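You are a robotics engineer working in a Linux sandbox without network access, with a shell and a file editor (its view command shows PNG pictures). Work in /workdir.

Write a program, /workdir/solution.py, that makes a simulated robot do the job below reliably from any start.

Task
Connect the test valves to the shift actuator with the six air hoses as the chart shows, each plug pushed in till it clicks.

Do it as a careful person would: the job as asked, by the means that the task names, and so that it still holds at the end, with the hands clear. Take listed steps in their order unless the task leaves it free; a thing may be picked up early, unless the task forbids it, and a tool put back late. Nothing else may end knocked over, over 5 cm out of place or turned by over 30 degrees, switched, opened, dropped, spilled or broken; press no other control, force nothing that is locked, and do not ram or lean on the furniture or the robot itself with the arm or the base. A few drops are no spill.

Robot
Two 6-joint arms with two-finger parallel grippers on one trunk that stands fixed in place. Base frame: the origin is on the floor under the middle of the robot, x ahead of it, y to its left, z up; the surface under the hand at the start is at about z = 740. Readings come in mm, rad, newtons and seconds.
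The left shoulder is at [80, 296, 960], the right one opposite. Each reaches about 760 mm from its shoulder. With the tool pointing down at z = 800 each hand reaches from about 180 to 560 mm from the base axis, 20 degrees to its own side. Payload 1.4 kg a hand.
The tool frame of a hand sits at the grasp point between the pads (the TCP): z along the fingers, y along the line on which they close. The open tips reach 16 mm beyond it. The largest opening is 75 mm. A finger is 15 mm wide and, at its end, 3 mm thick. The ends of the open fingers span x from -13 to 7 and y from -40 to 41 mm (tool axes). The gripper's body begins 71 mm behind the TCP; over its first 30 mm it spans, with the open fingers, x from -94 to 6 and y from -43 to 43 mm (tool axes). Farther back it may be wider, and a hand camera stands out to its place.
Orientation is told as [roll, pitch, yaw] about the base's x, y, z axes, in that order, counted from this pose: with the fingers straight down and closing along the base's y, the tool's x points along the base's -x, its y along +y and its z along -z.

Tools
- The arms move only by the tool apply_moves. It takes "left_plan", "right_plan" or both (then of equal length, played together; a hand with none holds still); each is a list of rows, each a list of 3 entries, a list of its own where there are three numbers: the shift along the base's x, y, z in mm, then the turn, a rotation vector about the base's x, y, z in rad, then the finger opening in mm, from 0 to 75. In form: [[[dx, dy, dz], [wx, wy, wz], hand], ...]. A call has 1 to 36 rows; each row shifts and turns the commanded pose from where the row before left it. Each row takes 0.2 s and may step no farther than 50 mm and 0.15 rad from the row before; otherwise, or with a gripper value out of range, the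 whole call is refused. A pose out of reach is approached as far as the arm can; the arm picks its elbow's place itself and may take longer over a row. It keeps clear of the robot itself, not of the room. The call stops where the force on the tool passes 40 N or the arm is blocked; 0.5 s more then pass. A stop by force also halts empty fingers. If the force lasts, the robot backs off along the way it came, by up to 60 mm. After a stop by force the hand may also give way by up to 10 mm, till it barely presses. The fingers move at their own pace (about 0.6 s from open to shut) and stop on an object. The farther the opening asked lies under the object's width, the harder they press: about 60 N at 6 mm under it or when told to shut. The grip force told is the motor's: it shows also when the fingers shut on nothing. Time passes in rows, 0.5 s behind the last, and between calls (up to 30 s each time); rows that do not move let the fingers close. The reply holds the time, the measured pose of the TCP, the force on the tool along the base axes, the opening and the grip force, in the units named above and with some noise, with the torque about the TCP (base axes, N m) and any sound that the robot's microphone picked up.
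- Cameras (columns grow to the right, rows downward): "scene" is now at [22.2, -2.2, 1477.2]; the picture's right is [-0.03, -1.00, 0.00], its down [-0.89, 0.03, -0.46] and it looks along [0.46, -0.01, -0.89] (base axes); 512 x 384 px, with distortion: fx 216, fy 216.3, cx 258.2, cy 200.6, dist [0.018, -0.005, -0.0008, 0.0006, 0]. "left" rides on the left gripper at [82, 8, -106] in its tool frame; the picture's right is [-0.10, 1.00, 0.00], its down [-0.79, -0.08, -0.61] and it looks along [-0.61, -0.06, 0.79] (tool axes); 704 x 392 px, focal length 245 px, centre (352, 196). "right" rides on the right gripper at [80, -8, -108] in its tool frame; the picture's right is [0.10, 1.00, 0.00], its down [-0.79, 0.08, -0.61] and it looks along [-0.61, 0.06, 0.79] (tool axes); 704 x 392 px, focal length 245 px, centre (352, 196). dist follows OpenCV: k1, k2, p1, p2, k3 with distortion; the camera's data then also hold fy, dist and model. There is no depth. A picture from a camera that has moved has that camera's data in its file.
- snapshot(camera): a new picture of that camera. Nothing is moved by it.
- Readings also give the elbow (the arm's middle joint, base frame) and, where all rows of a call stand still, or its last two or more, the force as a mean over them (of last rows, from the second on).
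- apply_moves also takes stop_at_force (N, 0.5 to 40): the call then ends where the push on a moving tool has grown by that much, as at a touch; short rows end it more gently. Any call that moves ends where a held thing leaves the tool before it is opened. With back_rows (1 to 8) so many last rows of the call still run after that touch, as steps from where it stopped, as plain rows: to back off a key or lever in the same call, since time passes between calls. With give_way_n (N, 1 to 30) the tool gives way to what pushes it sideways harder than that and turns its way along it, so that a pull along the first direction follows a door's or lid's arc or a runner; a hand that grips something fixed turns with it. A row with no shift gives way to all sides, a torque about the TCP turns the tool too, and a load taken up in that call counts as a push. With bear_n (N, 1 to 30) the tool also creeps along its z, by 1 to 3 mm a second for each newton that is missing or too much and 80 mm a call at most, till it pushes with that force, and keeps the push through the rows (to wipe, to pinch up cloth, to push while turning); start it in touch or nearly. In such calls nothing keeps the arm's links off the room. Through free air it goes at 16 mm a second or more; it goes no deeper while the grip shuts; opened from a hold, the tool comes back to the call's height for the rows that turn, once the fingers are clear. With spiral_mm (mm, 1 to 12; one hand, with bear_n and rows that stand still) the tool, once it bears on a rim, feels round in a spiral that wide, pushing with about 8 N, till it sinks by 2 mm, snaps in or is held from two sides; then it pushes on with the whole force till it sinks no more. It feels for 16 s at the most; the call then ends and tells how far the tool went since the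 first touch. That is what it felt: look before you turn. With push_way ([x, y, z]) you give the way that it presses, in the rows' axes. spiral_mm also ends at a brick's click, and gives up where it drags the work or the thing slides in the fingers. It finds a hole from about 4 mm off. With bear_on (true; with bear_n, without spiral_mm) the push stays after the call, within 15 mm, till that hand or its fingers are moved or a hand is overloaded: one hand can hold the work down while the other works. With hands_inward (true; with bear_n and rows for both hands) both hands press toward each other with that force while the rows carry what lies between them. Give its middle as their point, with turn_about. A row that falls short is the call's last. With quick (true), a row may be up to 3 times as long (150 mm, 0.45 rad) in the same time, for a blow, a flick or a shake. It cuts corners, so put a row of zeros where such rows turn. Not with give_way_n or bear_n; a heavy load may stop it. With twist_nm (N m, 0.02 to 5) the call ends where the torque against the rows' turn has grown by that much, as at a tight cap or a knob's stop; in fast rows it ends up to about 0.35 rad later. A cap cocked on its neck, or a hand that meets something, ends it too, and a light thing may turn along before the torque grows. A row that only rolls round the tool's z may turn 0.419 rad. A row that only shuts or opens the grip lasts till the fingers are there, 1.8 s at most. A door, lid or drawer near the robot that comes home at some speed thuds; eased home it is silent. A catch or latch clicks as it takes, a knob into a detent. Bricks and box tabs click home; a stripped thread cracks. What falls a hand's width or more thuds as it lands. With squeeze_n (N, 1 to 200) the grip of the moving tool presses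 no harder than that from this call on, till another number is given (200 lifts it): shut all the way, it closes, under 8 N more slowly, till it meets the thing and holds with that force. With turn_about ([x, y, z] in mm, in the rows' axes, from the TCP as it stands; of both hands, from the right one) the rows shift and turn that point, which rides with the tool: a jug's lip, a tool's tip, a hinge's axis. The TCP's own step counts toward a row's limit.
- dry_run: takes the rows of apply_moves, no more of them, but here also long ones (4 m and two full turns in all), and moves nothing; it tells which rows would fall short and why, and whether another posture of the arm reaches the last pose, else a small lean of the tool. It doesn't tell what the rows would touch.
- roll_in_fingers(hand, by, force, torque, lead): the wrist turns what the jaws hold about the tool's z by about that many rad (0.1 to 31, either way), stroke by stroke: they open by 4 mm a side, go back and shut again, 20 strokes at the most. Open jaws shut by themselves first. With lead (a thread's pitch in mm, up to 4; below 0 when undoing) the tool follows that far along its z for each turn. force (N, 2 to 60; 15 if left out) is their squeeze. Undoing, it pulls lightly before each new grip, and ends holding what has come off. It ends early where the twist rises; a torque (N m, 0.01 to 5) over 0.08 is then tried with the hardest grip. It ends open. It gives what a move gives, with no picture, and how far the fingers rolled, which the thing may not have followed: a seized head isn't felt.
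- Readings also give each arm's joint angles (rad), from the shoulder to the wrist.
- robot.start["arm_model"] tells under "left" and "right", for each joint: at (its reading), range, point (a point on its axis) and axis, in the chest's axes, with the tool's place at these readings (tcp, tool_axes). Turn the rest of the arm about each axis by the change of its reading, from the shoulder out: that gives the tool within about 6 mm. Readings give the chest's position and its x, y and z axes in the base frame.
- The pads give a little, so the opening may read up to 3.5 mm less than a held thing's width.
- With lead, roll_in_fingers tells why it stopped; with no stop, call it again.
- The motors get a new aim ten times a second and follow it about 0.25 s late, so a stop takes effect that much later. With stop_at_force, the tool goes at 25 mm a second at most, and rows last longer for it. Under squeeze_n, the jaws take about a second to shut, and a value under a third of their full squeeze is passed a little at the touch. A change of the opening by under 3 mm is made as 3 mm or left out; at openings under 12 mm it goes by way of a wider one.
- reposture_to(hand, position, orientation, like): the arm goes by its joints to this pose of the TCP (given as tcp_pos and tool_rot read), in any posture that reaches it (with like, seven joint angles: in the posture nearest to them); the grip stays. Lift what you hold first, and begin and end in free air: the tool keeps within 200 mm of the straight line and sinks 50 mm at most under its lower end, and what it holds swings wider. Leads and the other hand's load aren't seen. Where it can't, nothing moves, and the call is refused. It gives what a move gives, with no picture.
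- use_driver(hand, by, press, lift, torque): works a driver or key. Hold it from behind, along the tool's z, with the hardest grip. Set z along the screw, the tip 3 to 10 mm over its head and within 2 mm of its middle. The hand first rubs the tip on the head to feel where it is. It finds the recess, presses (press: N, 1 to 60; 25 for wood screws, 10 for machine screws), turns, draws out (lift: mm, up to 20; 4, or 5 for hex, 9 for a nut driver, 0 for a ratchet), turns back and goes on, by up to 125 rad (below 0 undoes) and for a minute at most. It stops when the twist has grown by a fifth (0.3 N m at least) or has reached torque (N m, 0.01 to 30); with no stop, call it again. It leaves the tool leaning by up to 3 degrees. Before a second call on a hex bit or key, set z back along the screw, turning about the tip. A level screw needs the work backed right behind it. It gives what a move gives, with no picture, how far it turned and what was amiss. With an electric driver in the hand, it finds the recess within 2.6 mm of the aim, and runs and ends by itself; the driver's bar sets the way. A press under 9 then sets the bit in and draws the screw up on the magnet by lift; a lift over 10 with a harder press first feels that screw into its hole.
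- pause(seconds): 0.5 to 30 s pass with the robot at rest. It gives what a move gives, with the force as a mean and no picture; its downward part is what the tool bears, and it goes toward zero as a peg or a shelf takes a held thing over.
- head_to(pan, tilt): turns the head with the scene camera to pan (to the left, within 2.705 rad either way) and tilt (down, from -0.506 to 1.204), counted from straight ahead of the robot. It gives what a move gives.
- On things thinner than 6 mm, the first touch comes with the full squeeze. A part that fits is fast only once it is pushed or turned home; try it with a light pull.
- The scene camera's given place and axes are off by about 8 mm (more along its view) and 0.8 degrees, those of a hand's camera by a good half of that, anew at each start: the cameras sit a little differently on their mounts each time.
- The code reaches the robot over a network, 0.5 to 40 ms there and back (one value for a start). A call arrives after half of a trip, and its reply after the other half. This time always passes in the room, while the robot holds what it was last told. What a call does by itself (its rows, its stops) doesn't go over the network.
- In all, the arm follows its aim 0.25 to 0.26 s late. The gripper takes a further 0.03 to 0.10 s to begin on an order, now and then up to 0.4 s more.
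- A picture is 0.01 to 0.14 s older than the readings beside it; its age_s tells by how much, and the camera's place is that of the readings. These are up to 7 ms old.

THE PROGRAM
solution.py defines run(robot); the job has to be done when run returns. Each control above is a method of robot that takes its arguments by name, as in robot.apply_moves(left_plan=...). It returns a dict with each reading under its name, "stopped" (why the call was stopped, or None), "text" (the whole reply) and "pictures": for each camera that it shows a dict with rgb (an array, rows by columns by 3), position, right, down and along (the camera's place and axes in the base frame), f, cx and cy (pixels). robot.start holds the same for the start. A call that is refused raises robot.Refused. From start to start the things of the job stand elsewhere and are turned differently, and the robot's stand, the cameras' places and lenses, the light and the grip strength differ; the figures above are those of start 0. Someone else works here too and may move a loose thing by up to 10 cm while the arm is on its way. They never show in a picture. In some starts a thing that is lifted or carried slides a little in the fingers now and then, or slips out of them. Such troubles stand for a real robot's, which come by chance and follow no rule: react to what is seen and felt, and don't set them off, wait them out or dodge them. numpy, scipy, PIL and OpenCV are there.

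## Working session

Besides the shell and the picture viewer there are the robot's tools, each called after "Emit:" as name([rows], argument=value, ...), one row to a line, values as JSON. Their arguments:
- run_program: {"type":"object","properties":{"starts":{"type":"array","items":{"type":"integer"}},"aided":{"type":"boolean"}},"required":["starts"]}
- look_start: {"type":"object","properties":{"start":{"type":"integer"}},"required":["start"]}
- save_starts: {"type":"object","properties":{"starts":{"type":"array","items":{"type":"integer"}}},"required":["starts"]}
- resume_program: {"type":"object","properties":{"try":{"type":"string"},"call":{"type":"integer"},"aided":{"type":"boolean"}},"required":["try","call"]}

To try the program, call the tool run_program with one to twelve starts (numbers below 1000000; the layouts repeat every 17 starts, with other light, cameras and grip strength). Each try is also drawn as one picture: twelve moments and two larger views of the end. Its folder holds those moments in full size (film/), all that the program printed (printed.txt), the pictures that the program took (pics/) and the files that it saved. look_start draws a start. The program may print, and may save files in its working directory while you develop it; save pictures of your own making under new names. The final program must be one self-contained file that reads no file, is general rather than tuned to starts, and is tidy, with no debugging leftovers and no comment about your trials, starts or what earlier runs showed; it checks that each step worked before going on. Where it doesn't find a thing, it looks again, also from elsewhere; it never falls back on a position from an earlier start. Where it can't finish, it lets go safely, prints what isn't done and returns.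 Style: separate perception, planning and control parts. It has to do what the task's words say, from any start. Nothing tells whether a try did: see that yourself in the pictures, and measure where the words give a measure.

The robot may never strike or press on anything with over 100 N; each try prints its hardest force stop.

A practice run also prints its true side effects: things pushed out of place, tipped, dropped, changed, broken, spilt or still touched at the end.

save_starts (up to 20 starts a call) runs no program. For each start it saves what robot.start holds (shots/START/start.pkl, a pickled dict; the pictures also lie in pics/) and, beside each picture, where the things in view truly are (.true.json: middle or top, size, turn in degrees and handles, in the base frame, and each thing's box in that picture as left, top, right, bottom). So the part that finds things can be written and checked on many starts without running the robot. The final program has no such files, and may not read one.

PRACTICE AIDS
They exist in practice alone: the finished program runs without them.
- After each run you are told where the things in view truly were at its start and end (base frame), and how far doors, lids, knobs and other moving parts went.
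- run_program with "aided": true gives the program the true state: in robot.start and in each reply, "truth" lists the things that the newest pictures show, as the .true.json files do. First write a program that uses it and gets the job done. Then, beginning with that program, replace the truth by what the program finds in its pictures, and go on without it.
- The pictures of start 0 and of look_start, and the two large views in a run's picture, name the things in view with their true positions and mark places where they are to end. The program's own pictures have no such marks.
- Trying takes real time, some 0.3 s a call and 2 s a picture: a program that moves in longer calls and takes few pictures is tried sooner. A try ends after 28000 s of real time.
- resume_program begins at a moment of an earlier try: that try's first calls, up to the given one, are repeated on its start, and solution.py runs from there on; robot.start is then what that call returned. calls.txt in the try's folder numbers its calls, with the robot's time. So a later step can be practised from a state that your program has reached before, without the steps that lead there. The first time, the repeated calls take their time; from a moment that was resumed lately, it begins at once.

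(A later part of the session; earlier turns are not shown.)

```bash
cd /workdir && cat src/d_plan.py
```

```text
# ======================================================================================
# Planning
# ======================================================================================

HOSE_LENGTH = 410.0
PUSHING_PITCH = 0.55


def ramp(value, low, high):
    return min(max((value - low) / (high - low), 0.0), 1.0)


class Grasp(NamedTuple):
    """How the fingers take a plug: raised by `pitch`, and turned from its axis by `skew`, which closing takes out."""
    pitch: float
    skew: float = 0.0
    backward: bool = False

    def tool(self, plug, back=0.0):
        """The tool pose on the plug, or `back` mm before it."""
        grip = tool_at((-2 - 12 * np.tan(self.pitch), 0, 12), self.pitch) @ pose(point=(0, 0, -back))
        return plug @ pose(turn([0, 0, self.skew + np.pi * self.backward])) @ grip


PUSHING_GRASPS = [Grasp(PUSHING_PITCH, skew) for skew in (0, 0.25, -0.25)]
CARRYING_GRASPS = [Grasp(PUSHING_PITCH), Grasp(0.3), Grasp(0.0), Grasp(0.0, backward=True)]
CARRYING_GRASPS += [Grasp(pitch, skew) for skew in (0.25, -0.25, 0.5, -0.5) for pitch in (0.3, 0.0)]


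def landings(clutter):
    """Offsets in a plug's frame at which shut fingers can come down past the hoses round it, the best first;
    none where open fingers have room."""
    x, y = PLUG_AROUND[..., 0], PLUG_AROUND[..., 1]

    def blocked(along, across, half_width):
        return clutter[(np.abs(x - along - 2) < 14) & (np.abs(y - across) < half_width)].mean()

    if blocked(0, 0, 19) < 0.02:
        return []
    offsets = [(along, across) for along in (0, 12, -12, 22, -22, 33, -33) for across in (0, 11, -11)]
    return sorted(offsets, key=lambda at: 300 * blocked(*at, 7) + 100 * blocked(at[0], 0, 8) + abs(at[0]) + abs(at[1]))


class Place(NamedTuple):
    """Where a plug is, seen from above. A hose is a pair of places."""
    x: float
    y: float
    heading: float = 0.0
    seated: bool = False


class Move(NamedTuple):
    hose: int
    end: int
    place: Place


# Places for laying a plug aside: close before the faces, inside the bows of fitted hoses, or behind these bows.
SPARE_PLACES = [Place(-58, y) for y in range(-410, 411, 20)] + [Place(-175, y) for y in range(-360, 361, 60)]


@cache
def course(hose):
    """Points on the table along which a hose lies: a bow between its plugs that takes up its length."""
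    share = np.linspace(0, 1, 48)[:, None]
    weights = np.hstack([(1 - share) ** 3, 3 * share * (1 - share) ** 2, 3 * share ** 2 * (1 - share), share ** 3])
    tails = -np.array([(np.cos(end.heading), np.sin(end.heading)) for end in hose])
    roots = np.array([end[:2] for end in hose]) + 19 * tails
    inward = (roots[::-1] - roots) * 0.25 * ramp(math.dist(*roots), 100, 300)
    bows = np.array([weights @ [roots[0], *(roots + inward + bulge * tails), roots[1]] for bulge in range(20, 300, 14)])
    return bows[np.abs(np.linalg.norm(np.diff(bows, axis=1), axis=2).sum(1) - HOSE_LENGTH).argmin()]


@cache
def covering(hose, place):
    """From 0 to 1, how likely the hose comes down on a plug at this place."""
    return ramp(np.linalg.norm(course(hose) - place[:2], axis=1).min(), 40, 15)


@cache
def crowding(hose, place):
    """From 0 to 1, how much a hose's plugs, and its ends that stand off their sockets, hinder fingers at this place."""
    gaps = [math.dist(end[:2], place[:2]) for end in hose]
    gaps += [np.linalg.norm(part - place[:2], axis=1).min()
             for end, part in zip(hose, (course(hose)[:7], course(hose)[-7:])) if end.seated]
    return ramp(min(gaps), 38, 18)


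@cache
def crossing(one, other):
    return np.linalg.norm(course(one)[::2, None] - course(other)[::2], axis=-1).min() < 14


def loose_ends(hose):
    return sum(not end.seated for end in hose)


def passes_mate(start, place, mate):
    return (start.y - mate.y) * (place.y - mate.y) < 0


class Layout(NamedTuple):
    """All hoses, and for each covered plug (hose, end, the hose on it, how likely that is)."""
    hoses: tuple
    covers: frozenset

    def settled(self, move):
        """The move's place, with the heading at which the springy hose leaves a plug lying there."""
        if move.place.seated:
            return move.place
        offset = move.place.y - self.hoses[move.hose][1 - move.end].y
        return move.place._replace(heading=math.copysign(0.3 * round(3 * ramp(abs(offset), 70, 330)), offset))

    def _hindrance(self, number, end, place):
        """How hard it is to get the fingers round one end of a hose at this place."""
        crowded = [crowding(hose, place) for other, hose in enumerate(self.hoses) if other != number]
        return max(*crowded, ramp(math.dist(place[:2], self.hoses[number][1 - end][:2]), 45, 25))

    def after(self, move):
        """The trouble that a move makes, and the layout that follows."""
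        number, end, place = move.hose, move.end, self.settled(move)
        before = self.hoses[number]
        start, mate = before[end], before[1 - end]
        span, side = math.dist(place[:2], mate[:2]), math.copysign(1, mate.y - place.y)
        trouble = 3 * self._hindrance(number, end, start)
        trouble += 3 * sum(cover[3] for cover in self.covers if cover[:2] == (number, end))
        if not place.seated:
            trouble += 1 + 3 * self._hindrance(number, end, place) + 10 * ramp(span, 330, 380)
            trouble += 10 * ramp(math.dist(start[:2], place[:2]), 45, 25)
            trouble += ramp(place.x, -60, -170) * (0.3 + 3 * ramp(abs(place.y - mate.y), 220, 100))
        if passes_mate(start, place, mate):
            trouble += 0.4 if mate.seated else 3
        if not mate.seated:
            trouble += ramp(span, 120, 400) + ramp(span, 60, 30)
            if span > 370:
                mate = Place(-100, place.y + 355 * side, 1.3 * side)
            elif span > 220:
                mate = mate._replace(heading=0.8 * side)
        hose = (place, mate) if end == 0 else (mate, place)
        travel = ramp(math.dist(start[:2], place[:2]), 50, 250)
        covers = {cover for cover in self.covers if cover[2] != number and cover[:2] != (number, end)}
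        for other, ends in enumerate(self.hoses):
            if other != number and loose_ends(ends):
                trouble += 0.15 * loose_ends(ends) ** 2 * (travel * crossing(before, ends) + crossing(hose, ends))
                covers.update((other, index, number, covering(hose, plug))
                              for index, plug in enumerate(ends) if not plug.seated and covering(hose, plug))
        return trouble, Layout(self.hoses[:number] + (hose,) + self.hoses[number + 1:], frozenset(covers))


@dataclass
class Step:
    """One plug is taken up and brought to `target`: into a socket, or else to a better place on the table."""
    sighting: Sighting
    hand: str
    grasp: Grasp
    target: np.ndarray
    socket: float | None
    over_mate: bool
    misses: int


class Planner:
    """Finds an order in which no fitted hose comes to cover a loose plug, with few plugs laid aside first."""

    ROUNDS = 500

    def __init__(self, chart, arms):
        self.chart, self.arms = chart, arms
        self.misses, self.failures, self.plan = Counter(), Counter(), []
        self.chance = random.Random(0)

    @cache
    def _takes(self, hand, grasp, place):
        return all(self.arms[hand].reaches(grasp.tool(lying_at(place, place.heading), back)) for back in (0, 55))

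    @cache
    def _roll(self, hand, socket):
        """How far this hand has to lean over to push a plug into the socket, or None if it can't."""
        rolls = (-SIDE[hand] * roll for roll in (0.0, 0.15, 0.3))
        return next((roll for roll in rolls
                     if self.arms[hand].reaches(Grasp(PUSHING_PITCH).tool(seated_at(socket, roll)), 0.95)), None)

    @cache
    def _grasp(self, hand, start, place):
        """How awkward a move is for this hand, and the grasp for it."""
        across = 0.002 * max(0, -SIDE[hand] * start.y, -SIDE[hand] * place.y)
        if not place.seated:
            for grasp in CARRYING_GRASPS:
                if self._takes(hand, grasp, start) and self._takes(hand, grasp._replace(skew=0.0), place):
                    return across + abs(grasp.skew), grasp
        elif self._roll(hand, place.y) is not None:
            for grasp in PUSHING_GRASPS:
                if self._takes(hand, grasp, start):
                    return across + 2 * abs(grasp.skew) + 1.5 * abs(self._roll(hand, place.y)), grasp
        return 20.0, None

    def _hand(self, start, place):
        """How awkward a move is for the better hand, and that hand."""
        return min((self._grasp(hand, start, place)[0] + 0.6 * place.seated * self.failures[hand, place.y], hand)
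                   for hand in HANDS)

    def _cost(self, layout, plan, limit, known):
        """The trouble that a whole plan makes; counting ends once it passes `limit`."""
        cost = 0.8 * ramp(self.misses[plan[0].hose], 0, 2)
        for move in plan:
            if (layout, move) not in known:
                start = layout.hoses[move.hose][move.end]
                trouble, result = layout.after(move)
                known[layout, move] = np.inf if start.seated else trouble + self._hand(start, layout.settled(move))[0], result
            trouble, layout = known[layout, move]
            cost += trouble
            if cost > limit:
                break
        return cost

    def _varied(self, plan):
        """The plan with one move put elsewhere, a plug laid aside more, less or differently, or two ends swapped."""
        plan, choose, kind = list(plan), self.chance.choice, self.chance.random()
        index = choose(range(len(plan)))
        move = plan[index]
        if kind < 0.35:
            plan.insert(choose(range(len(plan))), plan.pop(index))
        elif kind < 0.45:
            own = [other for other in plan if other.hose == move.hose]
            plan = [other for other in plan if other.hose != move.hose]
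            if kind < 0.4 and len({other.end for other in own}) == 2:
                own = [other._replace(end=1 - other.end) for other in own if other.place.seated]
                self.chance.shuffle(own)
            index = choose((index, choose(range(len(plan) + 1))))
            plan[index:index] = own
        elif move.place.seated:
            plan.insert(choose(range(index + 1)), move._replace(place=choose(SPARE_PLACES)))
        else:
            plan[index:index + 1] = [move._replace(place=choose(SPARE_PLACES))] * (kind < 0.8)
        return plan

    def _improved(self, layout, plan):
        """The cheapest plan that is met with while this one is varied, at first freely, then more and more strictly."""
        known = {}
        best = cost, plan = self._cost(layout, plan, np.inf, known), plan
        for slack in np.geomspace(0.6, 0.05, self.ROUNDS * len(plan)):
            trial, limit = self._varied(plan), cost + slack * self.chance.expovariate(1)
            if (trial_cost := self._cost(layout, trial, limit, known)) < limit:
                cost, plan = trial_cost, trial
                best = min(best, (cost, plan))
        return best

    def _survey(self, loose, seated):
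        """The layout, the sighting for each loose (hose, end), and the moves that bring these straight to sockets."""
        hoses, sightings, moves = [], {}, []
        for number, (colour, sockets) in enumerate(self.chart.items()):
            own = sorted((sighting for sighting in loose if sighting.colour == colour), key=lambda s: -s.plug[1, 3])
            free = [y for y in sockets if y not in seated]
            if len(own) == 1:
                free.sort(key=lambda y: abs(y - own[0].plug[1, 3]))
            places = {y: Place(SEATED_X, y, 0, True) for y in sockets}
            for y, sighting in zip(free, own):
                moves.append(Move(number, sockets.index(y), places[y]))
                sightings[moves[-1][:2]] = sighting
                places[y] = Place(*sighting.plug[:2, 3].round().tolist(), round(heading_of(sighting.plug), 2))
            places.update({y: Place(-250, places[sum(sockets) - y].y + math.copysign(80, y)) for y in free[len(own):]})
            hoses.append(tuple(places.values()))
        covers = frozenset((*end, list(self.chart).index(sighting.cover), 1.0)
                           for end, sighting in sightings.items() if sighting.cover)
        return Layout(tuple(hoses), covers), sightings, moves

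    def _finishing(self, sighting):
        """The step that pushes home a plug which stands in its socket."""
        place, self.move = Place(SEATED_X, sighting.socket, 0, True), None
        hand = min((hand for hand in HANDS if self._roll(hand, place.y) is not None), key=lambda hand: -SIDE[hand] * place.y)
        return Step(sighting, hand, Grasp(PUSHING_PITCH), seated_at(place.y, self._roll(hand, place.y)), place.y, False, 0)

    def next_step(self, loose, seated):
        """The first step of the best plan for these plugs that are not home yet, or None if there is none."""
        for sighting in loose:
            if sighting.socket is not None:
                return self._finishing(sighting)
        layout, sightings, direct = self._survey(loose, seated)
        if not direct:
            return None
        direct.sort(key=lambda move: abs(move.place.y - layout.hoses[move.hose][move.end].y))
        kept = [move if move[:2] in sightings else move._replace(end=1 - move.end) for move in self.plan]
        fits = {move.place for move in kept if move.place.seated} == {move.place for move in direct}
        cost, self.plan = self._improved(layout, kept if fits else direct)
        note("plan", float(cost), " ".join(f"{list(self.chart)[n][0].upper()}{'lr'[e]}{'' if p.seated else '~' if p.x > -100 else '_'}{p.y:.0f}" for n, e, p in self.plan))  #dev
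        for move in self.plan:
            hose, place = layout.hoses[move.hose], layout.settled(move)
            hand = self._hand(hose[move.end], place)[1]
            grasp = self._grasp(hand, hose[move.end], place)[1]
            if grasp:
                self.move = move
                target = seated_at(place.y, self._roll(hand, place.y)) if place.seated else lying_at(place, place.heading)
                return Step(sightings[move[:2]], hand, grasp, target, place.y if place.seated else None,
                            passes_mate(hose[move.end], place, hose[1 - move.end]), self.misses[move.hose])
        return None

    def record(self, step, worked):
        hose = list(self.chart).index(step.sighting.colour)
        if worked:
            self.plan = [move for move in self.plan if move is not self.move and not (move.place.seated and move.place.y == step.socket)]
            self.misses[hose] = 0
        else:
            self.misses[hose] += 1
            self.failures[step.hand, step.socket] += 1
```

```bash
cd /workdir && cat src/e_arm.py src/f_hand.py
```

```text
# ======================================================================================
# Control
# ======================================================================================

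class Linkage:
    """Forward and inverse kinematics of one arm."""

    JOINTS = [0, 1, 3, 4, 5, 6]

    def __init__(self, model, chest):
        self.rest, self.limits, points, axes = (np.array(model[key], float)[self.JOINTS]
                                                for key in ("at", "range", "point", "axis"))
        self.points = carry(chest, points)
        self.axes = np.array([chest[:3, :3] @ unit(axis) for axis in axes])
        self.tool = chest @ pose(Rotation.from_matrix(np.array(model["tool_axes"]).T).as_matrix(), model["tcp"])

    def _links(self, joints):
        links = [np.eye(4)]
        for point, axis, angle in zip(self.points, self.axes, joints - self.rest):
            rotation = turn(axis * angle)
            links.append(links[-1] @ pose(rotation, point - rotation @ point))
        return links

    def forward(self, joints):
        return self._links(joints)[-1] @ self.tool

    def jacobian(self, joints):
        links = self._links(joints)
        axes = np.array([link[:3, :3] @ axis for link, axis in zip(links, self.axes)])
        points = np.array([carry(link, point) for link, point in zip(links, self.points)])
        return np.vstack([np.cross(axes, (links[-1] @ self.tool)[:3, 3] - points).T, axes.T])

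    def solve(self, tool, start):
        """The joints near `start` that give this tool pose, or None."""
        joints, weights = np.array(start, float), np.repeat([0.004, 1.0], 3)
        for _ in range(40):
            error = step_between(self.forward(joints), tool) * weights
            if np.abs(error).max() < 2e-5:
                return joints
            slopes = self.jacobian(joints) * weights[:, None]
            change = np.linalg.solve(slopes.T @ slopes + 1e-5 * np.eye(6), slopes.T @ error)
            joints += change / max(1.0, np.abs(change).max() / 0.35)
        return None

    def room(self, joints):
        """How far the joints are from the nearest end of their ranges."""
        return np.min([joints - self.limits[:, 0], self.limits[:, 1] - joints])

    def within(self, joints):
        return np.clip(joints, self.limits[:, 0] + 0.06, self.limits[:, 1] - 0.06)


class Calibration:
    """Learns from fixes on the socket faces where a hand's camera truly is at given joint readings."""

    SPREAD = np.r_[[0.035] * 6, 15, 15, 3, 0.03, [1.0] * 3, [0.008] * 3]
    SCATTER = np.diag(np.repeat([0.8, 0.003], 3) ** 2)

    def __init__(self, linkage, rig, mount):
        self.linkage, self.rough_rig, self.rough_mount = linkage, rig, mount
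        self.views, self.rest = [], np.zeros(6)
        self._use(np.zeros(16))

    def _use(self, values):
        self.values, self.offsets = values, values[:6]
        self.base = inverse(nudged(self.rough_rig, np.r_[values[6:9], 0, 0, values[9]]))
        self.mount = nudged(self.rough_mount, values[10:])

    def _modelled(self, joints):
        return self.base @ self.linkage.forward(joints + self.offsets)

    def tool(self, joints):
        return nudged(self._modelled(joints), self.rest)

    def joints_for(self, tool, near):
        joints = self.linkage.solve(inverse(self.base) @ nudged(tool, -self.rest), near + self.offsets)
        return None if joints is None else joints - self.offsets

    def learn(self, joints, fix):
        """Refits the model, with this fix in the place of older ones from nearly the same posture."""
        scatter = np.linalg.inv(fix.information + np.diag(np.repeat([30.0, 0.2], 3) ** -2)) + self.SCATTER
        self.views = [view for view in self.views if np.abs(view[0] - joints).max() > 0.15][-15:]
        self.views.append((joints, fix.camera, np.linalg.cholesky(np.linalg.inv(scatter)).T))

        def misfit(values):
            self._use(values)
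            return np.concatenate([weight @ step_between(self._modelled(at) @ self.mount, camera)
                                   for at, camera, weight in self.views])

        self._use(robust_fit(misfit, self.values, self.SPREAD, 3.0, np.zeros(16), 4)[0])

    def follow(self, joints, fix):
        """Takes up what the model leaves over at this posture."""
        self.rest = step_between(self._modelled(joints), fix.camera @ inverse(self.mount))


class Halted(Exception):
    """A move was stopped before its end or could not be planned."""


class Arm:
    """One arm with its gripper and camera. Tool poses are true ones, in the rig's frame once that is known."""

    STIFFNESS = np.array([80, 80, 80, 10, 10, 10]) * 1e3
    FRICTION = np.array([7, 21, 14, 16, 10.5, 8.5]) * 1e-3

    def __init__(self, robot, hand, tracker):
        start = robot.start
        self.robot, self.hand, self.tracker = robot, hand, tracker
        self.linkage = Linkage(start["arm_model"][hand], pose(np.array(start["chest axes"]).T, start["chest position"]))
        self.refer_to(np.eye(4))
        self.aim = self._read(start)
        self.opening, self.leaning, self.clicks, self.fix = 75.0, np.zeros(6), 0, None

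    def refer_to(self, rig):
        self.calibration = Calibration(self.linkage, rig, nominal_mount(self.hand))

    @property
    def tool(self):
        return self.calibration.tool(self.joints)

    def _read(self, reply):
        axes = Rotation.from_euler("xyz", reply[self.hand + "_tool_rot"]).as_matrix() @ TOOL_DOWN
        reading = pose(axes, reply[self.hand + "_tcp_pos"])
        joints = np.array(reply[self.hand + "_joint angles"])[Linkage.JOINTS]
        exact = self.linkage.solve(reading, joints)
        self.joints = joints if exact is None else exact
        self.width = reply[self.hand + "_gripper_width"]
        self.force = np.array(reply[self.hand + "_ft_force"])
        return reading

    def _send(self, aims):
        """Leads the commanded pose through these poses, one row each."""
        rows = []
        for aim in aims:
            step = step_between(self.aim, aim)
            count = int(max(np.linalg.norm(step[:3]) / 49, np.linalg.norm(step[3:]) / 0.148)) + 1
            rows += [[(step[:3] / count).tolist(), (step[3:] / count).tolist(), float(self.opening)]] * count
            self.aim = aim
        for first in range(0, len(rows), 36):
            try:
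                reply = self.robot.apply_moves(**{self.hand + "_plan": rows[first:first + 36]})
            except self.robot.Refused as refusal:
                raise Halted(str(refusal)) from refusal
            reading = self._read(reply)
            self.clicks += "snap" in reply["text"]
            LOG.append(("go", self.hand, self.aim, self.joints, reply))  #dev
            if reply["stopped"]:
                self.aim, self.leaning = reading, np.zeros(6)
                raise Halted(reply["stopped"])

    def reaches(self, tool, bend=0.6):
        """Whether the arm gets to this pose with room in its joints, its elbow bent this much,
        and the hand and its camera clear of the robot's body."""
        point, camera = carry(inverse(self.calibration.base) @ tool, [(0, 0, 0), self.calibration.mount[:3, 3]])
        if point[0] < 240 or camera[0] < 200 and camera[2] < 877:
            return False
        joints = self.calibration.joints_for(tool, self.linkage.rest)
        return joints is not None and self.linkage.room(joints) > 0.08 and joints[2] > bend

    def _joints_for(self, tool):
        joints = self.calibration.joints_for(tool, self.joints)
        if joints is None:
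            raise Halted("a pose is out of reach")
        return self.linkage.within(joints)

    def _aim_at(self, joints, before):
        """The joint aims that bring the joints from `before` to these readings against their friction."""
        self.leaning = np.clip(self.leaning + (joints - before) / 0.0015, -1, 1)
        return joints + self.leaning * self.FRICTION

    def _travel(self, way, free):
        """Leads the joints through these readings. After a free move, the commanded pose is reckoned anew
        from where they came to rest, which takes up any load."""
        way = np.array([self.joints, *way])
        aims = [self._aim_at(joints, before) for before, joints in zip(way, way[1:])]
        self._send([self.linkage.forward(aim) for aim in aims + aims[-1:]])
        if free:
            lag = aims[-1] - self.joints
            steady = (self.leaning * np.diff(way[-6:], axis=0) > 0).all(0)
            LOG.append(("land", self.hand, way[-1], self.joints, way[0], steady, self.leaning, lag))  #dev
            lag = np.clip(lag + 0.6 * steady * (self.leaning * self.FRICTION - lag), -1.2 * self.FRICTION, 1.2 * self.FRICTION)
            self.leaning = np.clip(lag / self.FRICTION, -1, 1)
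            self.aim = self.linkage.forward(self.joints + lag)

    def move(self, *tools, pace=40.0, free=True):
        """Goes straight from pose to pose, `pace` mm a row, easing out. `free` tells that nothing is to be touched."""
        way, start = [self.joints], self.tool
        for tool in tools:
            step = step_between(start, tool)
            length = max(np.linalg.norm(step[:3]), 300 * np.linalg.norm(step[3:]), 0.1)
            left, stride = [0.0], 1.5 if tool is tools[-1] else pace
            while left[0] + stride < length:
                left, stride = [left[0] + stride, *left], min(2.4 * stride, pace)
            for distance in left:
                joints = self.calibration.joints_for(nudged(start, (1 - distance / length) * step), way[-1])
                if joints is not None:
                    way.append(self.linkage.within(joints))
            start = tool
        if joints is None:
            raise Halted("a pose is out of reach")
        self._travel(way[1:], free)

    def approach(self, tool, direction):
        """Comes to a pose by a short run-up in which every joint moves, so that its friction is known."""
        goal = self._joints_for(tool)
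        run = goal - self._joints_for(shifted(tool, *(-6 * direction)))
        run = np.copysign(np.maximum(np.abs(run), 0.5 * self.FRICTION), run)
        self._travel([goal - share * run for share in (1, 1, 0.7, 0.45, 0.25, 0.1, 0)], True)
        note("approach", step_between(self.tool, tool)[:3], (goal - self.joints) * 1e3)  #dev

    def press(self, tool, at, forces):
        """Aims so far beyond this pose that the point `at` pushes along x with one force after the other."""
        joints = self._joints_for(tool)
        wrench = np.r_[1, 0, 0, np.cross(at - tool[:3, 3], [1, 0, 0])]
        give = self.linkage.jacobian(joints + self.calibration.offsets).T @ wrench / self.STIFFNESS
        aim = self._aim_at(joints, self.joints)
        self._send([self.linkage.forward(self.linkage.within(aim + force * give)) for force in forces])

    def grip(self, opening):
        self.opening = opening
        self._send([self.aim] * 3)

    def look(self, learn=True, fix=True):
        """Takes a picture, and sets the arm's own pose right by the socket faces where they show."""
        reply = self.robot.snapshot(camera=self.hand)
        picture, calibration = Picture(reply["pictures"][self.hand]), self.calibration
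        expected = self.tool @ calibration.mount
        self.fix = fix = self.tracker.locate(picture, expected, len(calibration.views) >= 3) if fix else None
        if fix:
            if learn:
                calibration.learn(self.joints, fix)
            calibration.follow(self.joints, fix)
        LOG.append(("snap", self.hand, reply, self.joints, expected, fix, self.tool @ calibration.mount, calibration.mount))  #dev
        self.truth = reply.get("truth")  #dev
        note("look", len(LOG), fix and (fix.marks, step_between(expected, fix.camera) * DEG))  #dev
        return PlugSight(picture, self.tool @ calibration.mount)


class Hand(Arm):
    """An arm that handles plugs. `held` is the pose of the plug in its fingers, in the tool frame."""

    OPEN = 25.0
    HIGH, NEAR, ASIDE, LOW = LOOKOUTS = (((-210, 270, 265), 0.15), ((-130, 160, 225), 0.05),
                                         ((-170, 450, 245), 0.1), ((-150, 160, 150), 0.45))
    TRIES = ((0, 0), (0, 0.6), (0, -1.0), (1.1, 0.5), (-1.1, 0.5), (0, 1.8))

    def __init__(self, robot, hand, tracker):
        super().__init__(robot, hand, tracker)
        self.colour, self.held, self.gripped = None, None, None

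    @property
    def plug(self):
        return self.tool @ self.held

    def go_to(self, point, pitch, yaw=0.0):
        """Goes to a pose that is given as for the left hand."""
        tool = tool_at(np.multiply(point, (1, SIDE[self.hand], 1)), pitch, yaw * SIDE[self.hand])
        if apart(self.tool, tool) > 25:
            self.move(tool, pace=48)

    def calibrate(self):
        """Looks at the socket faces from several sides to learn where the hand truly is."""
        pictures = []
        for view in (((-115, 190, 190), 0.15), ((-65, 250, 130), 0.6, -0.3), ((-65, 120, 120), 0.6, 0.1),
                     self.LOW, ((-90, 200, 150), 0.4, -0.2)):
            self.go_to(*view)
            pictures.append(self.look().picture)
            if len(self.calibration.views) >= 3:
                break
        mount = find_mount(self.hand, pictures)
        if mount is not None:
            self.calibration.rough_mount = mount
        self.look()
        if len(self.calibration.views) < 2:
            raise Halted("the sockets don't show")

    def _find_again(self, sighting, grasp, misses):
        """The plug as seen from close above it, and the landings among the hoses round it."""
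        above = grasp._replace(pitch=min(grasp.pitch, 0.25)).tool(sighting.plug)
        views = (shifted(above, y=SIDE[self.hand] * aside, z=77) for aside in (0, 40, 80))
        self.move(next(filter(self.reaches, views), grasp.tool(sighting.plug, 55)), pace=48)
        sight = self.look()
        if sighting.socket is None:
            seen = sight.find_lying(sighting.colour, sighting.plug[:3, 3])
        else:
            seen = filter(None, [sight.in_socket(sighting.colour, sighting.socket)])
        nearest = min(seen, key=lambda other: apart(other.plug, sighting.plug), default=None)
        if nearest is None or apart(nearest.plug, sighting.plug) > 25:
            if misses < 2:
                raise Halted("the plug is no longer where it was")
            nearest = sighting
        offsets = landings(sight.clutter(sighting.colour, nearest.plug)) if sighting.socket is None else []
        note("hover", float(nearest.score), "cover", nearest.cover, offsets[:3], step_between(sighting.plug, nearest.plug) * DEG, self.error(sighting.colour, nearest.plug))  #dev
        return nearest, offsets

    def _aim_at_plug(self, sighting, grasp):
        """The plug as seen from right before the fingers, which tells its height beside them best."""
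        if sighting.cover or not grasp.pitch:
            return sighting.plug
        score, plug = self.look(fix=self.fix is not None).close_up(sighting.colour, sighting.plug, (8, 9))
        note("near", float(score), step_between(sighting.plug, plug) * DEG, self.error(sighting.colour, plug), "tool", step_between(grasp.tool(plug, 26), self.tool) * DEG)  #dev
        return shifted(sighting.plug, *step_between(sighting.plug, plug)[:3]) if score > 0.45 else sighting.plug

    def _part_hoses(self, plug, grasp, along, across):
        """Brings the shut fingers down at an offset from the plug, then over its axis, and pushes hoses off by opening."""
        opening, self.opening = self.opening, 0
        landing, over = (plug @ pose(point=(along, y, 0)) for y in (across, 0))
        self.move(grasp.tool(landing, 60), pace=20)
        self.move(grasp.tool(landing, 19), *[grasp.tool(over, 19)] * bool(across), pace=10)
        self.grip(opening)

    def _descend(self, plug, grasp, along):
        """Takes the open fingers down `along` mm ahead of their place on the plug, and slides them there."""
        grip, landing = grasp.tool(plug), plug @ pose(point=(along, 0, 0))
        self.move(grasp.tool(landing, 14), grasp.tool(landing), *[grip] * bool(along), pace=8)
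        if self.tool[2, 3] > grip[2, 3] + 1.5 or apart(self.tool, grip) > 4:
            self.move(grip, free=False)
        note("down", along, step_between(np.eye(4), inverse(grip) @ self.tool) * DEG)  #dev
        if self.tool[2, 3] > grip[2, 3] + 5:
            raise Halted("something is in the fingers' way")

    def pick(self, sighting, grasp, misses):
        """Takes a plug up. After misses the fingers come down at other places in turn."""
        self.opening = self.OPEN + 16 * abs(grasp.skew)
        sighting, offsets = self._find_again(sighting, grasp, misses)
        along = 0
        if offsets:
            along, across = offsets[misses % 4]
            self._part_hoses(sighting.plug, grasp, along, across)
        else:
            self.move(grasp.tool(sighting.plug, 55), grasp.tool(sighting.plug, 26), pace=20)
        plug = self._aim_at_plug(sighting, grasp)
        self._descend(plug, grasp, along)
        self.grip(0)
        note("width", self.width)  #dev
        if not 13 < self.width < 16.5:
            raise Halted("the fingers did not close on the plug alone")
        self.colour = sighting.colour
        self.held = self.gripped = self._centred(inverse(self.tool) @ plug)
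        if along < 0:
            self.move(self._holding(self.plug @ pose(point=(-25, 0, 3))), pace=12, free=False)

    @staticmethod
    def _centred(held):
        """The pose that closed fingers give a plug: midway between them and square to their faces."""
        axis = unit(held[:3, 0] * [1, 0, 1])
        across = np.array([0, np.sign(held[1, 1]), 0])
        return pose(np.array([axis, across, np.cross(axis, across)]).T, held[:3, 3] * [1, 0, 1])

    def _watch(self, trust=1.0, learn=True):
        """Looks how the plug sits in the fingers and returns where its tip is. The less `trust` there is in how
        it was gripped, the sooner a tilt or a slide along its axis is believed."""
        sight, expected = self.look(learn), self.tool @ self.gripped
        score, plug = sight.close_up(self.colour, expected, (6, 16), free=True)
        slide, _, _, _, tilt, _ = step_between(np.eye(4), inverse(expected) @ plug)
        adopt = score > 0.5 and max(abs(slide) / 6, abs(tilt) / 0.1) > trust
        if adopt:
            self.gripped = self._centred(inverse(self.tool) @ plug)
        free = np.array([score * 10, slide, tilt * 57.3])  #dev
        score, plug = sight.close_up(self.colour, self.tool @ self.gripped, (6, 12))
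        note("held", float(score), "tip", carry(plug, [31, 0, 0]), "axis", plug[1:3, 0] * 57.3, "grip", (inverse(plug) @ self.tool)[:3, 3], self.error(self.colour, plug), "F", self.force, self.width, self.clicks, "free", free, "ADOPT" * int(adopt))  #dev
        if self.width < 13 or score < 0.4:
            raise Halted("the plug has slipped in the fingers")
        self.held = inverse(self.tool) @ plug
        return carry(plug, [PLUG_TIP, 0, 0])

    def _holding(self, plug):
        """The tool pose that gives the held plug this pose, rolled as the fingers have it."""
        axis = self.held[:3, 0]
        across = unit([0, np.sign(self.held[1, 1]), 0] - axis * axis[1] * np.sign(self.held[1, 1]))
        return plug @ inverse(pose(np.array([axis, across, np.cross(axis, across)]).T, self.held[:3, 3]))

    def _carry(self, end, over_mate=False):
        """Brings the plug to a pose from above. It goes low, so that its hose lifts no other one,
        but high over the other end of its own hose, which else would loop."""
        start, height = self.plug, 170 if over_mate else 66
        step = step_between(start, end)
        way = [nudged(start, share * step) for share in (0, 0.45, 0.9)]
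        for plug, z in zip(way, (height, height, min(height, 110))):
            plug[:3, 3] = min(plug[0, 3], -65), plug[1, 3], z
        self.move(*map(self._holding, [*way, end]), pace=28)

    def lay_down(self, spot, over_mate=False):
        self._carry(shifted(spot, z=12), over_mate)
        self.move(self._holding(shifted(spot, z=2)), pace=8, free=False)
        self.let_go()

    def let_go(self):
        self.grip(self.OPEN + 3)
        self.held = None
        self.move(shifted(self.tool, x=-20 if self.tool[0, 3] > -100 else 0, z=60), pace=25)

    def bring_before(self, seat, over_mate):
        self._carry(shifted(seat, x=-STEM - 16, z=8), over_mate)

    def _enter(self, seat, offset, trust):
        """Leads the tip along the camera's line of sight to the hole, where an error in depth does no harm,
        and pushes lightly. Returns how deep the stem seems to be in."""
        touching = shifted(seat, -STEM, *offset)
        hole = carry(touching, [PLUG_TIP, 0, 0])
        sight = unit(hole - (self._holding(touching) @ self.calibration.mount)[:3, 3])
        for _ in range(3):
            self.approach(self._holding(shifted(touching, *(-4.5 * sight))), sight)
            miss = np.cross(hole - self._watch(trust), sight)
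            if np.linalg.norm(miss) < 1.3 and abs(self.plug[2, 0]) < 0.06:
                break
        self.move(*(self._holding(shifted(touching, *way)) for way in (sight, 1.5 * sight + [3, 0, 0])), pace=2, free=False)
        note("touch", offset, miss, carry(self.plug, [31, 0, 0]))  #dev
        self.press(self._holding(shifted(seat, -3)), hole, (3, 6, 8, 8))
        return self._watch(learn=False)[0]

    def _push_home(self, seat):
        """Pushes firmly and eases off again, with the plug level, then with its tail raised and lowered,
        till it clicks or turns out not to be in the hole."""
        hole = carry(seat, [PLUG_TIP - STEM, 0, 0])
        for tilt in (0.0, 0.04, -0.04):
            tool = self._holding(shifted(seat, -2) @ pose(turn([0, tilt, 0]), (0, 0, tilt * (PLUG_TIP - STEM))))
            with suppress(Halted):
                self.press(tool, hole, (12, 16, 19, 22, 24, 26, 26, 22, 18, 14, 10, 5, 0))
            note("pushed", tilt, self.force, self.clicks)  #dev
            if self.clicks or self._watch(learn=False)[0] < 4.5:
                break

    def _draw_out(self, seat):
        self.press(self._holding(shifted(seat, -STEM - 6)), carry(seat, [PLUG_TIP - STEM, 0, 0]), (0, -3, -6, -6, -3, 0))
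        self.move(self._holding(shifted(seat, -STEM - 10)), pace=4)

    def plug_in(self, seat):
        """Brings the held plug home, from before its socket or from part way in, and lets go."""
        depth, rounds = self._watch()[0], 0
        for offset, trust in zip(self.TRIES, (1, 0.8, 0.5, 0.5, 0.5, 0.5)):
            if depth < 2.5:
                depth = self._enter(seat, offset, trust)
            if depth >= 2.5 and not self.clicks:
                self._push_home(seat)
                rounds += 1
                if not self.clicks:
                    self._draw_out(seat)
                    depth = self._watch(trust / 2)[0]
            if self.clicks:
                return self.let_go()
            if rounds == 3:
                break
        self.move(self._holding(shifted(seat, x=-STEM - 10)), pace=4, free=False)
        raise Halted("the plug did not go in")

    def error(self, colour, plug):  #dev
        true = true_plugs(self.truth, colour)  #dev
        return step_between(min(true, key=lambda t: apart(t, plug)), plug) * DEG if true else None  #dev
```

Emit:
run_program(starts=[5], aided=true)

```text
start 5: the program ran to its end; ended at 1298 s after 694 calls; force stops 0; side effects: none; picture: runs/028_start5/film.png
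truly, at the start (base frame, mm): blue air hose middle [285.0, 169.0, 744.0]; blue hose plug middle [411.0, 215.0, 748.0], turned -87.0 degrees; blue hose plug middle [414.0, 137.0, 748.0], turned -91.0 degrees; green air hose middle [321.0, -82.0, 743.0]; green hose plug middle [446.0, -33.0, 748.0], turned -86.0 degrees; green hose plug middle [451.0, -113.0, 748.0], turned -86.0 degrees; red air hose middle [361.0, 373.0, 743.0]; red hose plug middle [494.0, 358.0, 748.0], turned -114.0 degrees; red hose plug middle [461.0, 285.0, 748.0], turned -114.0 degrees; yellow air hose middle [301.0, -200.0, 743.0]; yellow hose plug middle [427.0, -155.0, 748.0], turned -87.0 degrees; yellow hose plug middle [430.0, -235.0, 748.0], turned -87.0 degrees; white air hose middle [287.0, 75.0, 744.0]; white hose plug middle [420.0, 87.0, 748.0], turned -99.0 degrees; white hose plug middle [404.0, 9.0, 748.0], turned -101.0 degrees; orange air hose middle [308.0, -355.0, 743.0]
truly, at the end (base frame, mm): blue air hose middle [399.0, 126.0, 753.0]; blue hose plug middle [508.0, 250.0, 780.0], turned -90.0 degrees; blue hose plug middle [467.0, 101.0, 751.0], turned -11.0 degrees; green air hose middle [428.0, 32.0, 766.0]; green hose plug middle [508.0, 210.0, 780.0], turned -90.0 degrees; green hose plug middle [508.0, -131.0, 780.0], turned -90.0 degrees; red air hose middle [413.0, 43.0, 770.0]; red hose plug middle [508.0, -89.0, 780.0], turned -91.0 degrees; red hose plug middle [508.0, 170.0, 780.0], turned -90.0 degrees; yellow air hose middle [408.0, -56.0, 756.0]; yellow hose plug middle [460.0, 152.0, 748.0], turned -44.0 degrees; yellow hose plug middle [508.0, -211.0, 780.0], turned -90.0 degrees; white air hose middle [423.0, -83.0, 756.0]; white hose plug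 middle [507.0, 90.0, 779.0], turned -89.0 degrees; white hose plug middle [508.0, -249.0, 780.0], turned -91.0 degrees; orange air hose middle [400.0, -57.0, 766.0]
11 seated {('left', None): 11, ('left', -51.0): 5, ('right', -51.0): 4}
Not connected: SPLIT A
```

View /workdir/runs/028_start5/film.png

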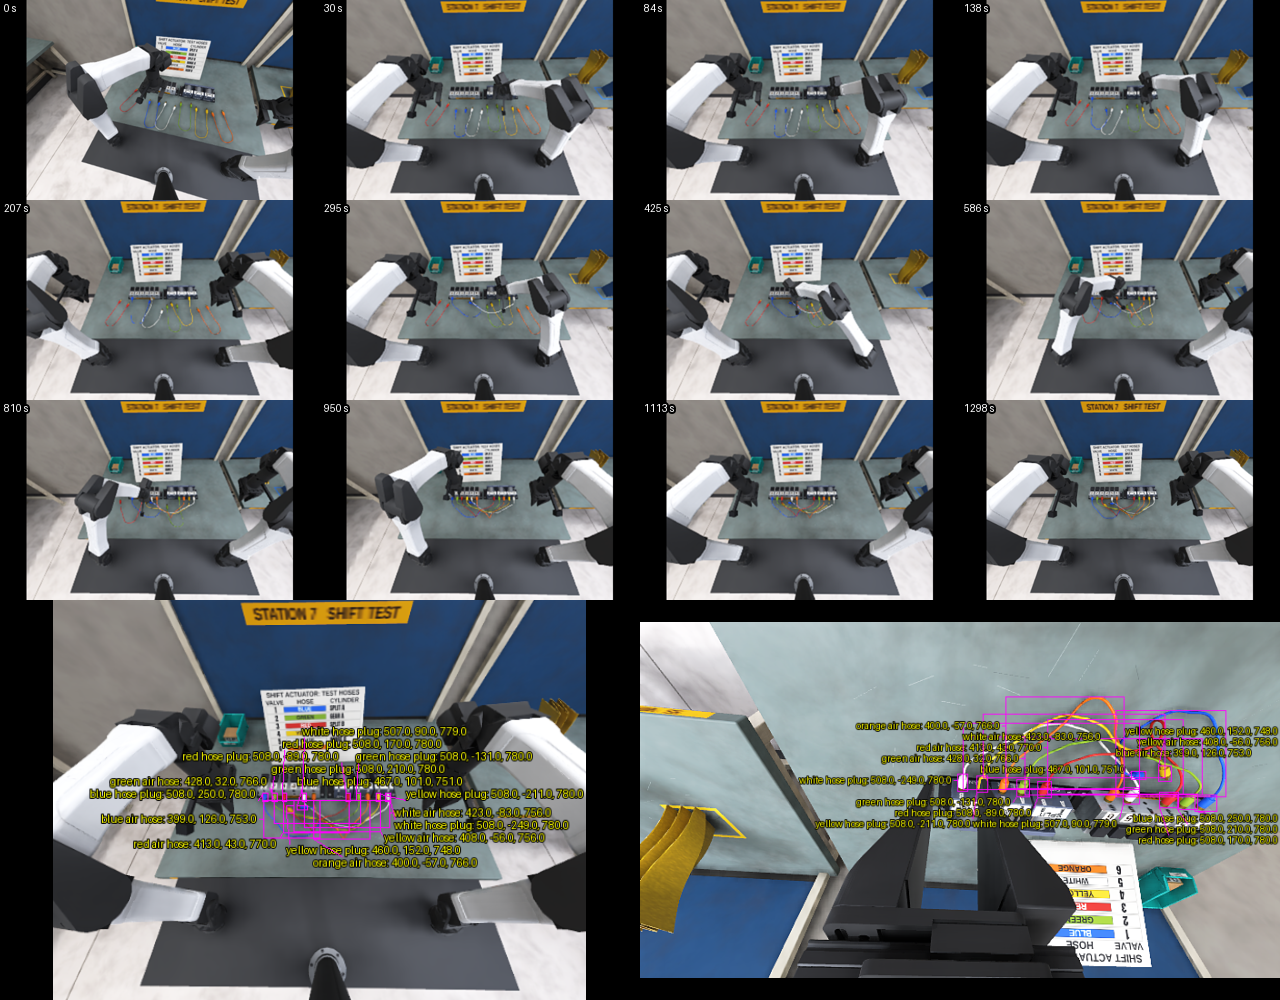

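```bash
cd /workdir && cat dev/sum.py dev/steps.py dev/pp.py dev/ins.py dev/base.py dev/devhead.py; grep -E "STEP|TROUBLE|plan" runs/028_start5/notes.txt | cut -c1-200
```

```text
# one line per run: the steps with their outcome
import sys,glob,re
for f in sorted(sum((glob.glob(f'/workdir/runs/{p}*/notes.txt') for p in sys.argv[1:]),[])):
    out=[]
    for blk in open(f).read().split(' STEP ')[1:]:
        L=blk.split('\n'); m=re.match(r'(\w)\w+ (\w)\w+ \[(.*?)\] (\S+) \[(.*?)\]',L[0]); t=sum(' touch ' in l for l in L); p=sum(' pushed ' in l for l in L)
        tr=[l[15:] for l in L if 'TROUBLE' in l]; sw=[l.split()[2] for l in L if ' down ' in l]
        short=lambda x:next((v for k,v in {'no longer':'gone',"fingers' way":'way','alone':'width','did not go':'noin','reach':'reach','slipped':'slid','left the tool':'lost','blocked':'blocked','force':'force'}.items() if k in x),x[:25])
        out.append(m[1]+m[2].upper()+('~' if m[4]=='None' else '')+'%d'%float(m[5].split()[1])+('' if not sw or sw[0]=='0' else 's')+(f'({t},{p})' if t>1 or p>1 else '')+''.join('!'+short(x) for x in tr))
    print(f.split('/')[-2],' '.join(out))
# top-down views (both hand cameras) at each planning cycle: steps.py RUN [first] [count] [out]
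exec(open('/workdir/dev/base.py').read())
run=sys.argv[1]; st,log=read_log(run); ims=[]; a0=int(sys.argv[2]) if len(sys.argv)>2 else 0; n=int(sys.argv[3]) if len(sys.argv)>3 else 18
S=1.9; X,Y=np.meshgrid(np.arange(30,-315,-S),np.arange(475,-550,-S),indexing='ij'); G=np.stack([X,Y,X*0+6],-1)
pair=None; px=lambda P:(int((475-P[1,3])/S),int((30-P[0,3])/S))
def view(pair,l):
    v=[sample(pic_of(k).rgb[...,::-1].copy(),pic_of(k).pixels(G,k[6])) for k in pair]; im=np.where((Y>0)[...,None],*v).copy()
    if l: cv2.circle(im,px(l[3]),15,(255,0,255),1); cv2.drawMarker(im,px(l[5]),(255,0,255),0,9)
    cv2.putText(im,f'{len(ims)} '+(f'{l[1][0]} {l[2]} {l[4]}' if l else 'end'),(4,175),0,.5,(0,255,255),1); ims.append(im)
for a,b in zip(log,log[1:]):
    if a[0]==b[0]=='snap' and a[1]!=b[1] and pair is None: pair=(a,b)
    if b[0]=='step' and pair: view(pair,b); pair=None
if pair: view(pair,None)
tile(ims[a0:a0+n],3,sys.argv[4] if len(sys.argv)>4 else 'v/m.png',False)
# pictures of a run by time: pp.py RUN t0 t1 ... (nearest snapshot to each time), crop in env C=x0,y0,x1,y1,zoom
import sys,glob,os,cv2,numpy as np
run=sys.argv[1]; d=f'/workdir/runs/{run}'
S=[l.split() for l in open(d+'/calls.txt') if 'snapshot' in l]
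P=sorted((f for f in glob.glob(d+'/pics/*.png') if not os.path.basename(f).startswith('000')),key=lambda f:int(os.path.basename(f).split('_')[0]))
x0,y0,x1,y1,z=map(float,os.environ.get('C','152,0,552,260,1.3').split(',')); ims=[]
for t in sys.argv[2:]:
    i=int(np.argmin([abs(float(s[1])-float(t)) for s in S])); im=cv2.imread(P[i])[int(y0):int(y1),int(x0):int(x1)][::-1,::-1]
    im=cv2.resize(im,None,fx=z,fy=z,interpolation=cv2.INTER_CUBIC); cv2.putText(im,S[i][1]+' '+os.path.basename(P[i])[:-4],(4,16),0,.5,(0,255,255),1); ims.append(im)
n=int(os.environ.get('N',3))
while len(ims)%n: ims.append(ims[0]*0)
cv2.imwrite('/workdir/v/m.png',np.vstack([np.hstack(ims[i:i+n]) for i in range(0,len(ims),n)]))
# per insertion: touches, pushes, outcome; prints only those that were not right at once (or all with -a)
import sys,glob,re
n=good=0
for f in sorted(sum((glob.glob(f'/workdir/runs/{p}*/notes.txt') for p in sys.argv[1:] if p!='-a'),[])):
    for blk in open(f).read().split(' STEP ')[1:]:
        L=blk.split('\n'); head=L[0]; t=[l for l in L if ' touch ' in l]; p=[l for l in L if ' pushed ' in l]; tr=[l[15:60] for l in L if 'TROUBLE' in l and 'no reach' not in l]
        if ' None ' in head and not tr: continue
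        n+=1; ok=len(t)==1 and len(p)==1 and not tr; good+=ok
        if not ok or '-a' in sys.argv: print(f.split('/')[-2][:3],f.split('/')[-2][9:],L[1][:6],re.sub(r'\s+',' ',head)[:75],'| touch',len(t),'push',len(p),tr)
print(good,'of',n,'at once')
import pickle,json,time,glob,sys,os
for _f in sorted(glob.glob('/workdir/src/*.py')): exec(open(_f).read())
exec(open('/workdir/dev/devhead.py').read())
RIG0=pose(point=(515,0,740))
def load(f):
    j=json.load(open(f[:-4]+'.json')); j['rgb']=cv2.imread(f)[...,::-1]; return Picture(j)
def draw(pic,px,col=(255,0,255),r=30,s=6,c=None,im=None):
    c=np.round(px.mean(0) if c is None else c).astype(int)
    if im is None: im=cv2.resize(cv2.getRectSubPix(pic.rgb[...,::-1].copy(),(2*r+1,2*r+1),(float(c[0]),float(c[1]))),None,fx=s,fy=s,interpolation=cv2.INTER_CUBIC)
    for p in px: cv2.circle(im,tuple(int(v) for v in np.round((p-c+r+.5)*s-.5)),1,col,-1)
    return im
def tile(ims,cols,out,flip=True):
    ims=[i[::-1,::-1] if flip else i for i in ims]
    while len(ims)%cols: ims.append(ims[0]*0)
    cv2.imwrite(out,np.vstack([np.hstack(ims[i:i+cols]) for i in range(0,len(ims),cols)]))

def read_log(run):
    st,log=pickle.load(open(f'/workdir/runs/{run}/log.pkl','rb')); return st,log
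def pic_of(l):
    p=list(l[2]['pictures'].values())[0]; return Picture(dict(p,rgb=cv2.imdecode(p['rgb'],1)))
import pickle as _pickle, time as _time
np.set_printoptions(suppress=True, linewidth=220, precision=1)
LOG = []
NOTES = []
DEG = np.array([1, 1, 1, 57.3, 57.3, 57.3])
def note(*a):
    t = next((l[4]["time_s"] for l in reversed(LOG) if l[0] == "go"), 0)
    NOTES.append("%6.1f " % t + " ".join("%.2f" % x if isinstance(x, float) else str(x) for x in a))
def dump(robot):
    open("notes.txt", "w").write("\n".join(NOTES) + "\n")
    import dataclasses
    out = []
    for l in LOG:
        l = [dataclasses.asdict(x) if dataclasses.is_dataclass(x) else x for x in l]
        if l[0] == "snap":
            l[2] = dict(l[2], pictures={k: dict(p, rgb=cv2.imencode(".png", np.ascontiguousarray(p["rgb"]))[1]) for k, p in l[2]["pictures"].items()})
        out.append(l)
    _pickle.dump((robot.start, out), open("log.pkl", "wb"))
def extra(text):
    return [l for l in text.split("\n") if not l.startswith(("left", "right", "chest", "head", "time", "stops so"))]
def true_plugs(truth,col): return [pose(turn([0,0,np.radians(t['yaw']+90)])@turn([0,np.radians(90-t['tilt']),0]),np.array(t['centre'])-[515,0,740])@pose(point=(-10,0,0)) for t in truth or () if t['name']==col+' hose plug']
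  41.1 plan 7.03 Yr-211 Wl90 Bl250 Wr-249 Gl210 Br-51 Gr-131 Rr170 Rl-89 Yl130 Ol-169 Or50
  41.1 STEP right yellow [ -94.  -235.5] -211.00 [ -17. -211.] (0.55, 0, False)
  90.1 plan 7.14 Bl250 Wl90 Wr-249 Gl210 Br-51 Gr-131 Rr170 Rl-89 Yl130 Ol-169 Or50
  90.1 STEP left blue [-113.6  214.5] 250.00 [-17. 250.] (0.55, 0, False)
 126.3 plan 6.27 Yl~-70 Wl90 Wr-249 Gl210 Yl130 Ol-169 Br-51 Gr-131 Rr170 Rl-89 Or50
 126.3 STEP right yellow [ -97.3 -155.7] None [-58. -70.] (0.55, 0.0, False)
 155.1 plan 4.68 Wl90 Wr-249 Gl210 Yl130 Br-51 Gr-131 Rr170 Ol-169 Rl-89 Or50
 155.1 STEP left white [-104.3   88.8] 90.00 [-17.  90.] (0.55, 0, False)
 194.5 plan 8.72 Wr-249 Gr-131 Br_0 Yl130 Gl210 Br-51 Rr170 Ol-169 Or50 Rl-89
 194.5 STEP right white [-120.2   11.1] -249.00 [ -17. -249.] (0.55, 0, False)
 238.3 plan 9.44 Br_0 Gr-131 Yl130 Gl210 Br-51 Ol-169 Or50 Rr170 Rl-89
 238.3 STEP left blue [-39.3 110.1] None [-175.    0.] (0.55, 0.0, False)
 258.5 TROUBLE something is in the fingers' way
 264.6 plan 9.77 Gr-131 Br_0 Yl130 Gl210 Br-51 Rr170 Rl-89 Ol-169 Or50
 264.6 STEP right green [ -73.6 -113.2] -131.00 [ -17. -131.] (0.55, 0, False)
 308.8 plan 7.01 Br_0 Yl130 Gl210 Br-51 Rr170 Rl-89 Ol-169 Or50
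 308.8 STEP left blue [-38.2 103.5] None [-175.    0.] (0.55, 0.0, False)
 332.4 TROUBLE something is in the fingers' way
 348.4 plan 7.03 Ol-169 Br_0 Yl130 Gl210 Br-51 Rr170 Rl-89 Or50
 348.4 STEP right orange [-109.  -278.9] -169.00 [ -17. -169.] (0.55, 0, False)
 395.0 plan 6.94 Ol50 Br_0 Yl130 Gl210 Br-51 Rr170 Rl-89
 395.0 STEP right orange [ -80.4 -348.2] 50.00 [-17.  50.] (0.55, 0, False)
 457.5 plan 6.62 Rr170 Br_0 Yl130 Gl210 Br-51 Rl-89
 457.5 STEP left red [-62.  288.9] 170.00 [-17. 170.] (0.55, 0, False)
 498.8 plan 7.01 Br_0 Yl130 Gl210 Br-51 Rr-89
 498.8 STEP left blue [-39.  103.9] None [-175.    0.] (0.55, 0.0, False)
 520.2 TROUBLE something is in the fingers' way
 528.6 plan 9.91 Br_0 Yl130 Gl210 Br-51 Rr-89
 528.6 STEP left blue [-40.8 107.6] None [-175.    0.] (0.55, 0.0, False)
 547.8 TROUBLE the fingers did not close on the plug alone
 562.2 plan 7.01 Br_0 Yl130 Gl210 Br-51 Rr-89
 562.2 STEP left blue [-35.5 104. ] None [-175.    0.] (0.55, 0.0, False)
 582.8 TROUBLE something is in the fingers' way
 592.1 plan 7.01 Br_0 Yl130 Gl210 Br-51 Rr-89
 592.1 STEP left blue [-41.7 105. ] None [-175.    0.] (0.55, 0.0, False)
 611.6 TROUBLE the fingers did not close on the plug alone
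 626.4 plan 7.01 Br_0 Yl130 Gl210 Br-51 Rr-89
 626.4 STEP left blue [-35.4 104.9] None [-175.    0.] (0.55, 0.0, False)
 647.5 TROUBLE something is in the fingers' way
 656.0 plan 6.97 Br_0 Yl130 Gl210 Br-51 Rr-89
 656.0 STEP left blue [-39.3 108.1] None [-175.    0.] (0.55, 0.0, False)
 673.7 TROUBLE something is in the fingers' way
 680.9 plan 7.01 Br_0 Yl130 Gl210 Br-51 Rr-89
 680.9 STEP left blue [-41.1 107.4] None [-175.    0.] (0.55, 0.0, False)
 700.5 TROUBLE something is in the fingers' way
 707.8 plan 6.80 Br_0 Yl130 Gl210 Br-51 Rr-89
 707.8 STEP left blue [-40.5 109.3] None [-175.    0.] (0.55, 0.0, False)
 732.8 TROUBLE the fingers did not close on the plug alone
 750.4 plan 7.01 Br_0 Yl130 Gl210 Br-51 Rr-89
 750.4 STEP left blue [-34.6 104.8] None [-175.    0.] (0.55, 0.0, False)
 771.9 TROUBLE something is in the fingers' way
 788.6 plan 6.91 Yl130 Gl210 Br-51 Rr-89
 788.6 STEP left yellow [-56.5 -72.5] 130.00 [-17. 130.] (0.55, 0, False)
 847.4 plan 4.51 Gl210 Br-51 Rr-89
 847.4 STEP left green [-78.7 -33.8] 210.00 [-17. 210.] (0.55, 0, False)
 904.5 plan 4.21 Rr-89 Br-51
 904.5 STEP left red [-28.7 356.1] -89.00 [-17. -89.] (0.55, 0, False)
 967.0 plan 3.90 Br-51
 967.0 STEP left blue [-28.7  99.6] -51.00 [-17. -51.] (0.55, 0, False)
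 986.3 TROUBLE something is in the fingers' way
1021.0 plan 3.97 Br-51
1021.0 STEP right blue [-33.  109.8] -51.00 [-17. -51.] (0.55, 0, False)
1039.7 TROUBLE something is in the fingers' way
1061.8 plan 4.59 Br-51
1061.8 STEP right blue [-33.6  94.8] -51.00 [-17. -51.] (0.55, 0, False)
1077.5 TROUBLE something is in the fingers' way
1086.7 plan 4.50 Br-51
1086.7 STEP left blue [-41.  109.9] -51.00 [-17. -51.] (0.55, 0, False)
1105.0 TROUBLE something is in the fingers' way
1115.2 plan 5.10 Br-51
1115.2 STEP left blue [-38.9 110.7] -51.00 [-17. -51.] (0.55, 0, False)
1133.9 TROUBLE something is in the fingers' way
1143.9 plan 5.22 Br-51
1143.9 STEP right blue [-38.7 111.4] -51.00 [-17. -51.] (0.55, 0, False)
1160.9 TROUBLE something is in the fingers' way
1171.1 plan 5.70 Br-51
1171.1 STEP left blue [-38.9 111.3] -51.00 [-17. -51.] (0.55, 0, False)
1189.6 TROUBLE something is in the fingers' way
1199.4 plan 5.81 Br-51
1199.4 STEP right blue [-32.7 106.5] -51.00 [-17. -51.] (0.55, 0, False)
1217.8 TROUBLE something is in the fingers' way
1227.0 plan 6.30 Br-51
1227.0 STEP left blue [-39.  110.8] -51.00 [-17. -51.] (0.55, 0, False)
1277.4 TROUBLE the plug has slipped in the fingers
```

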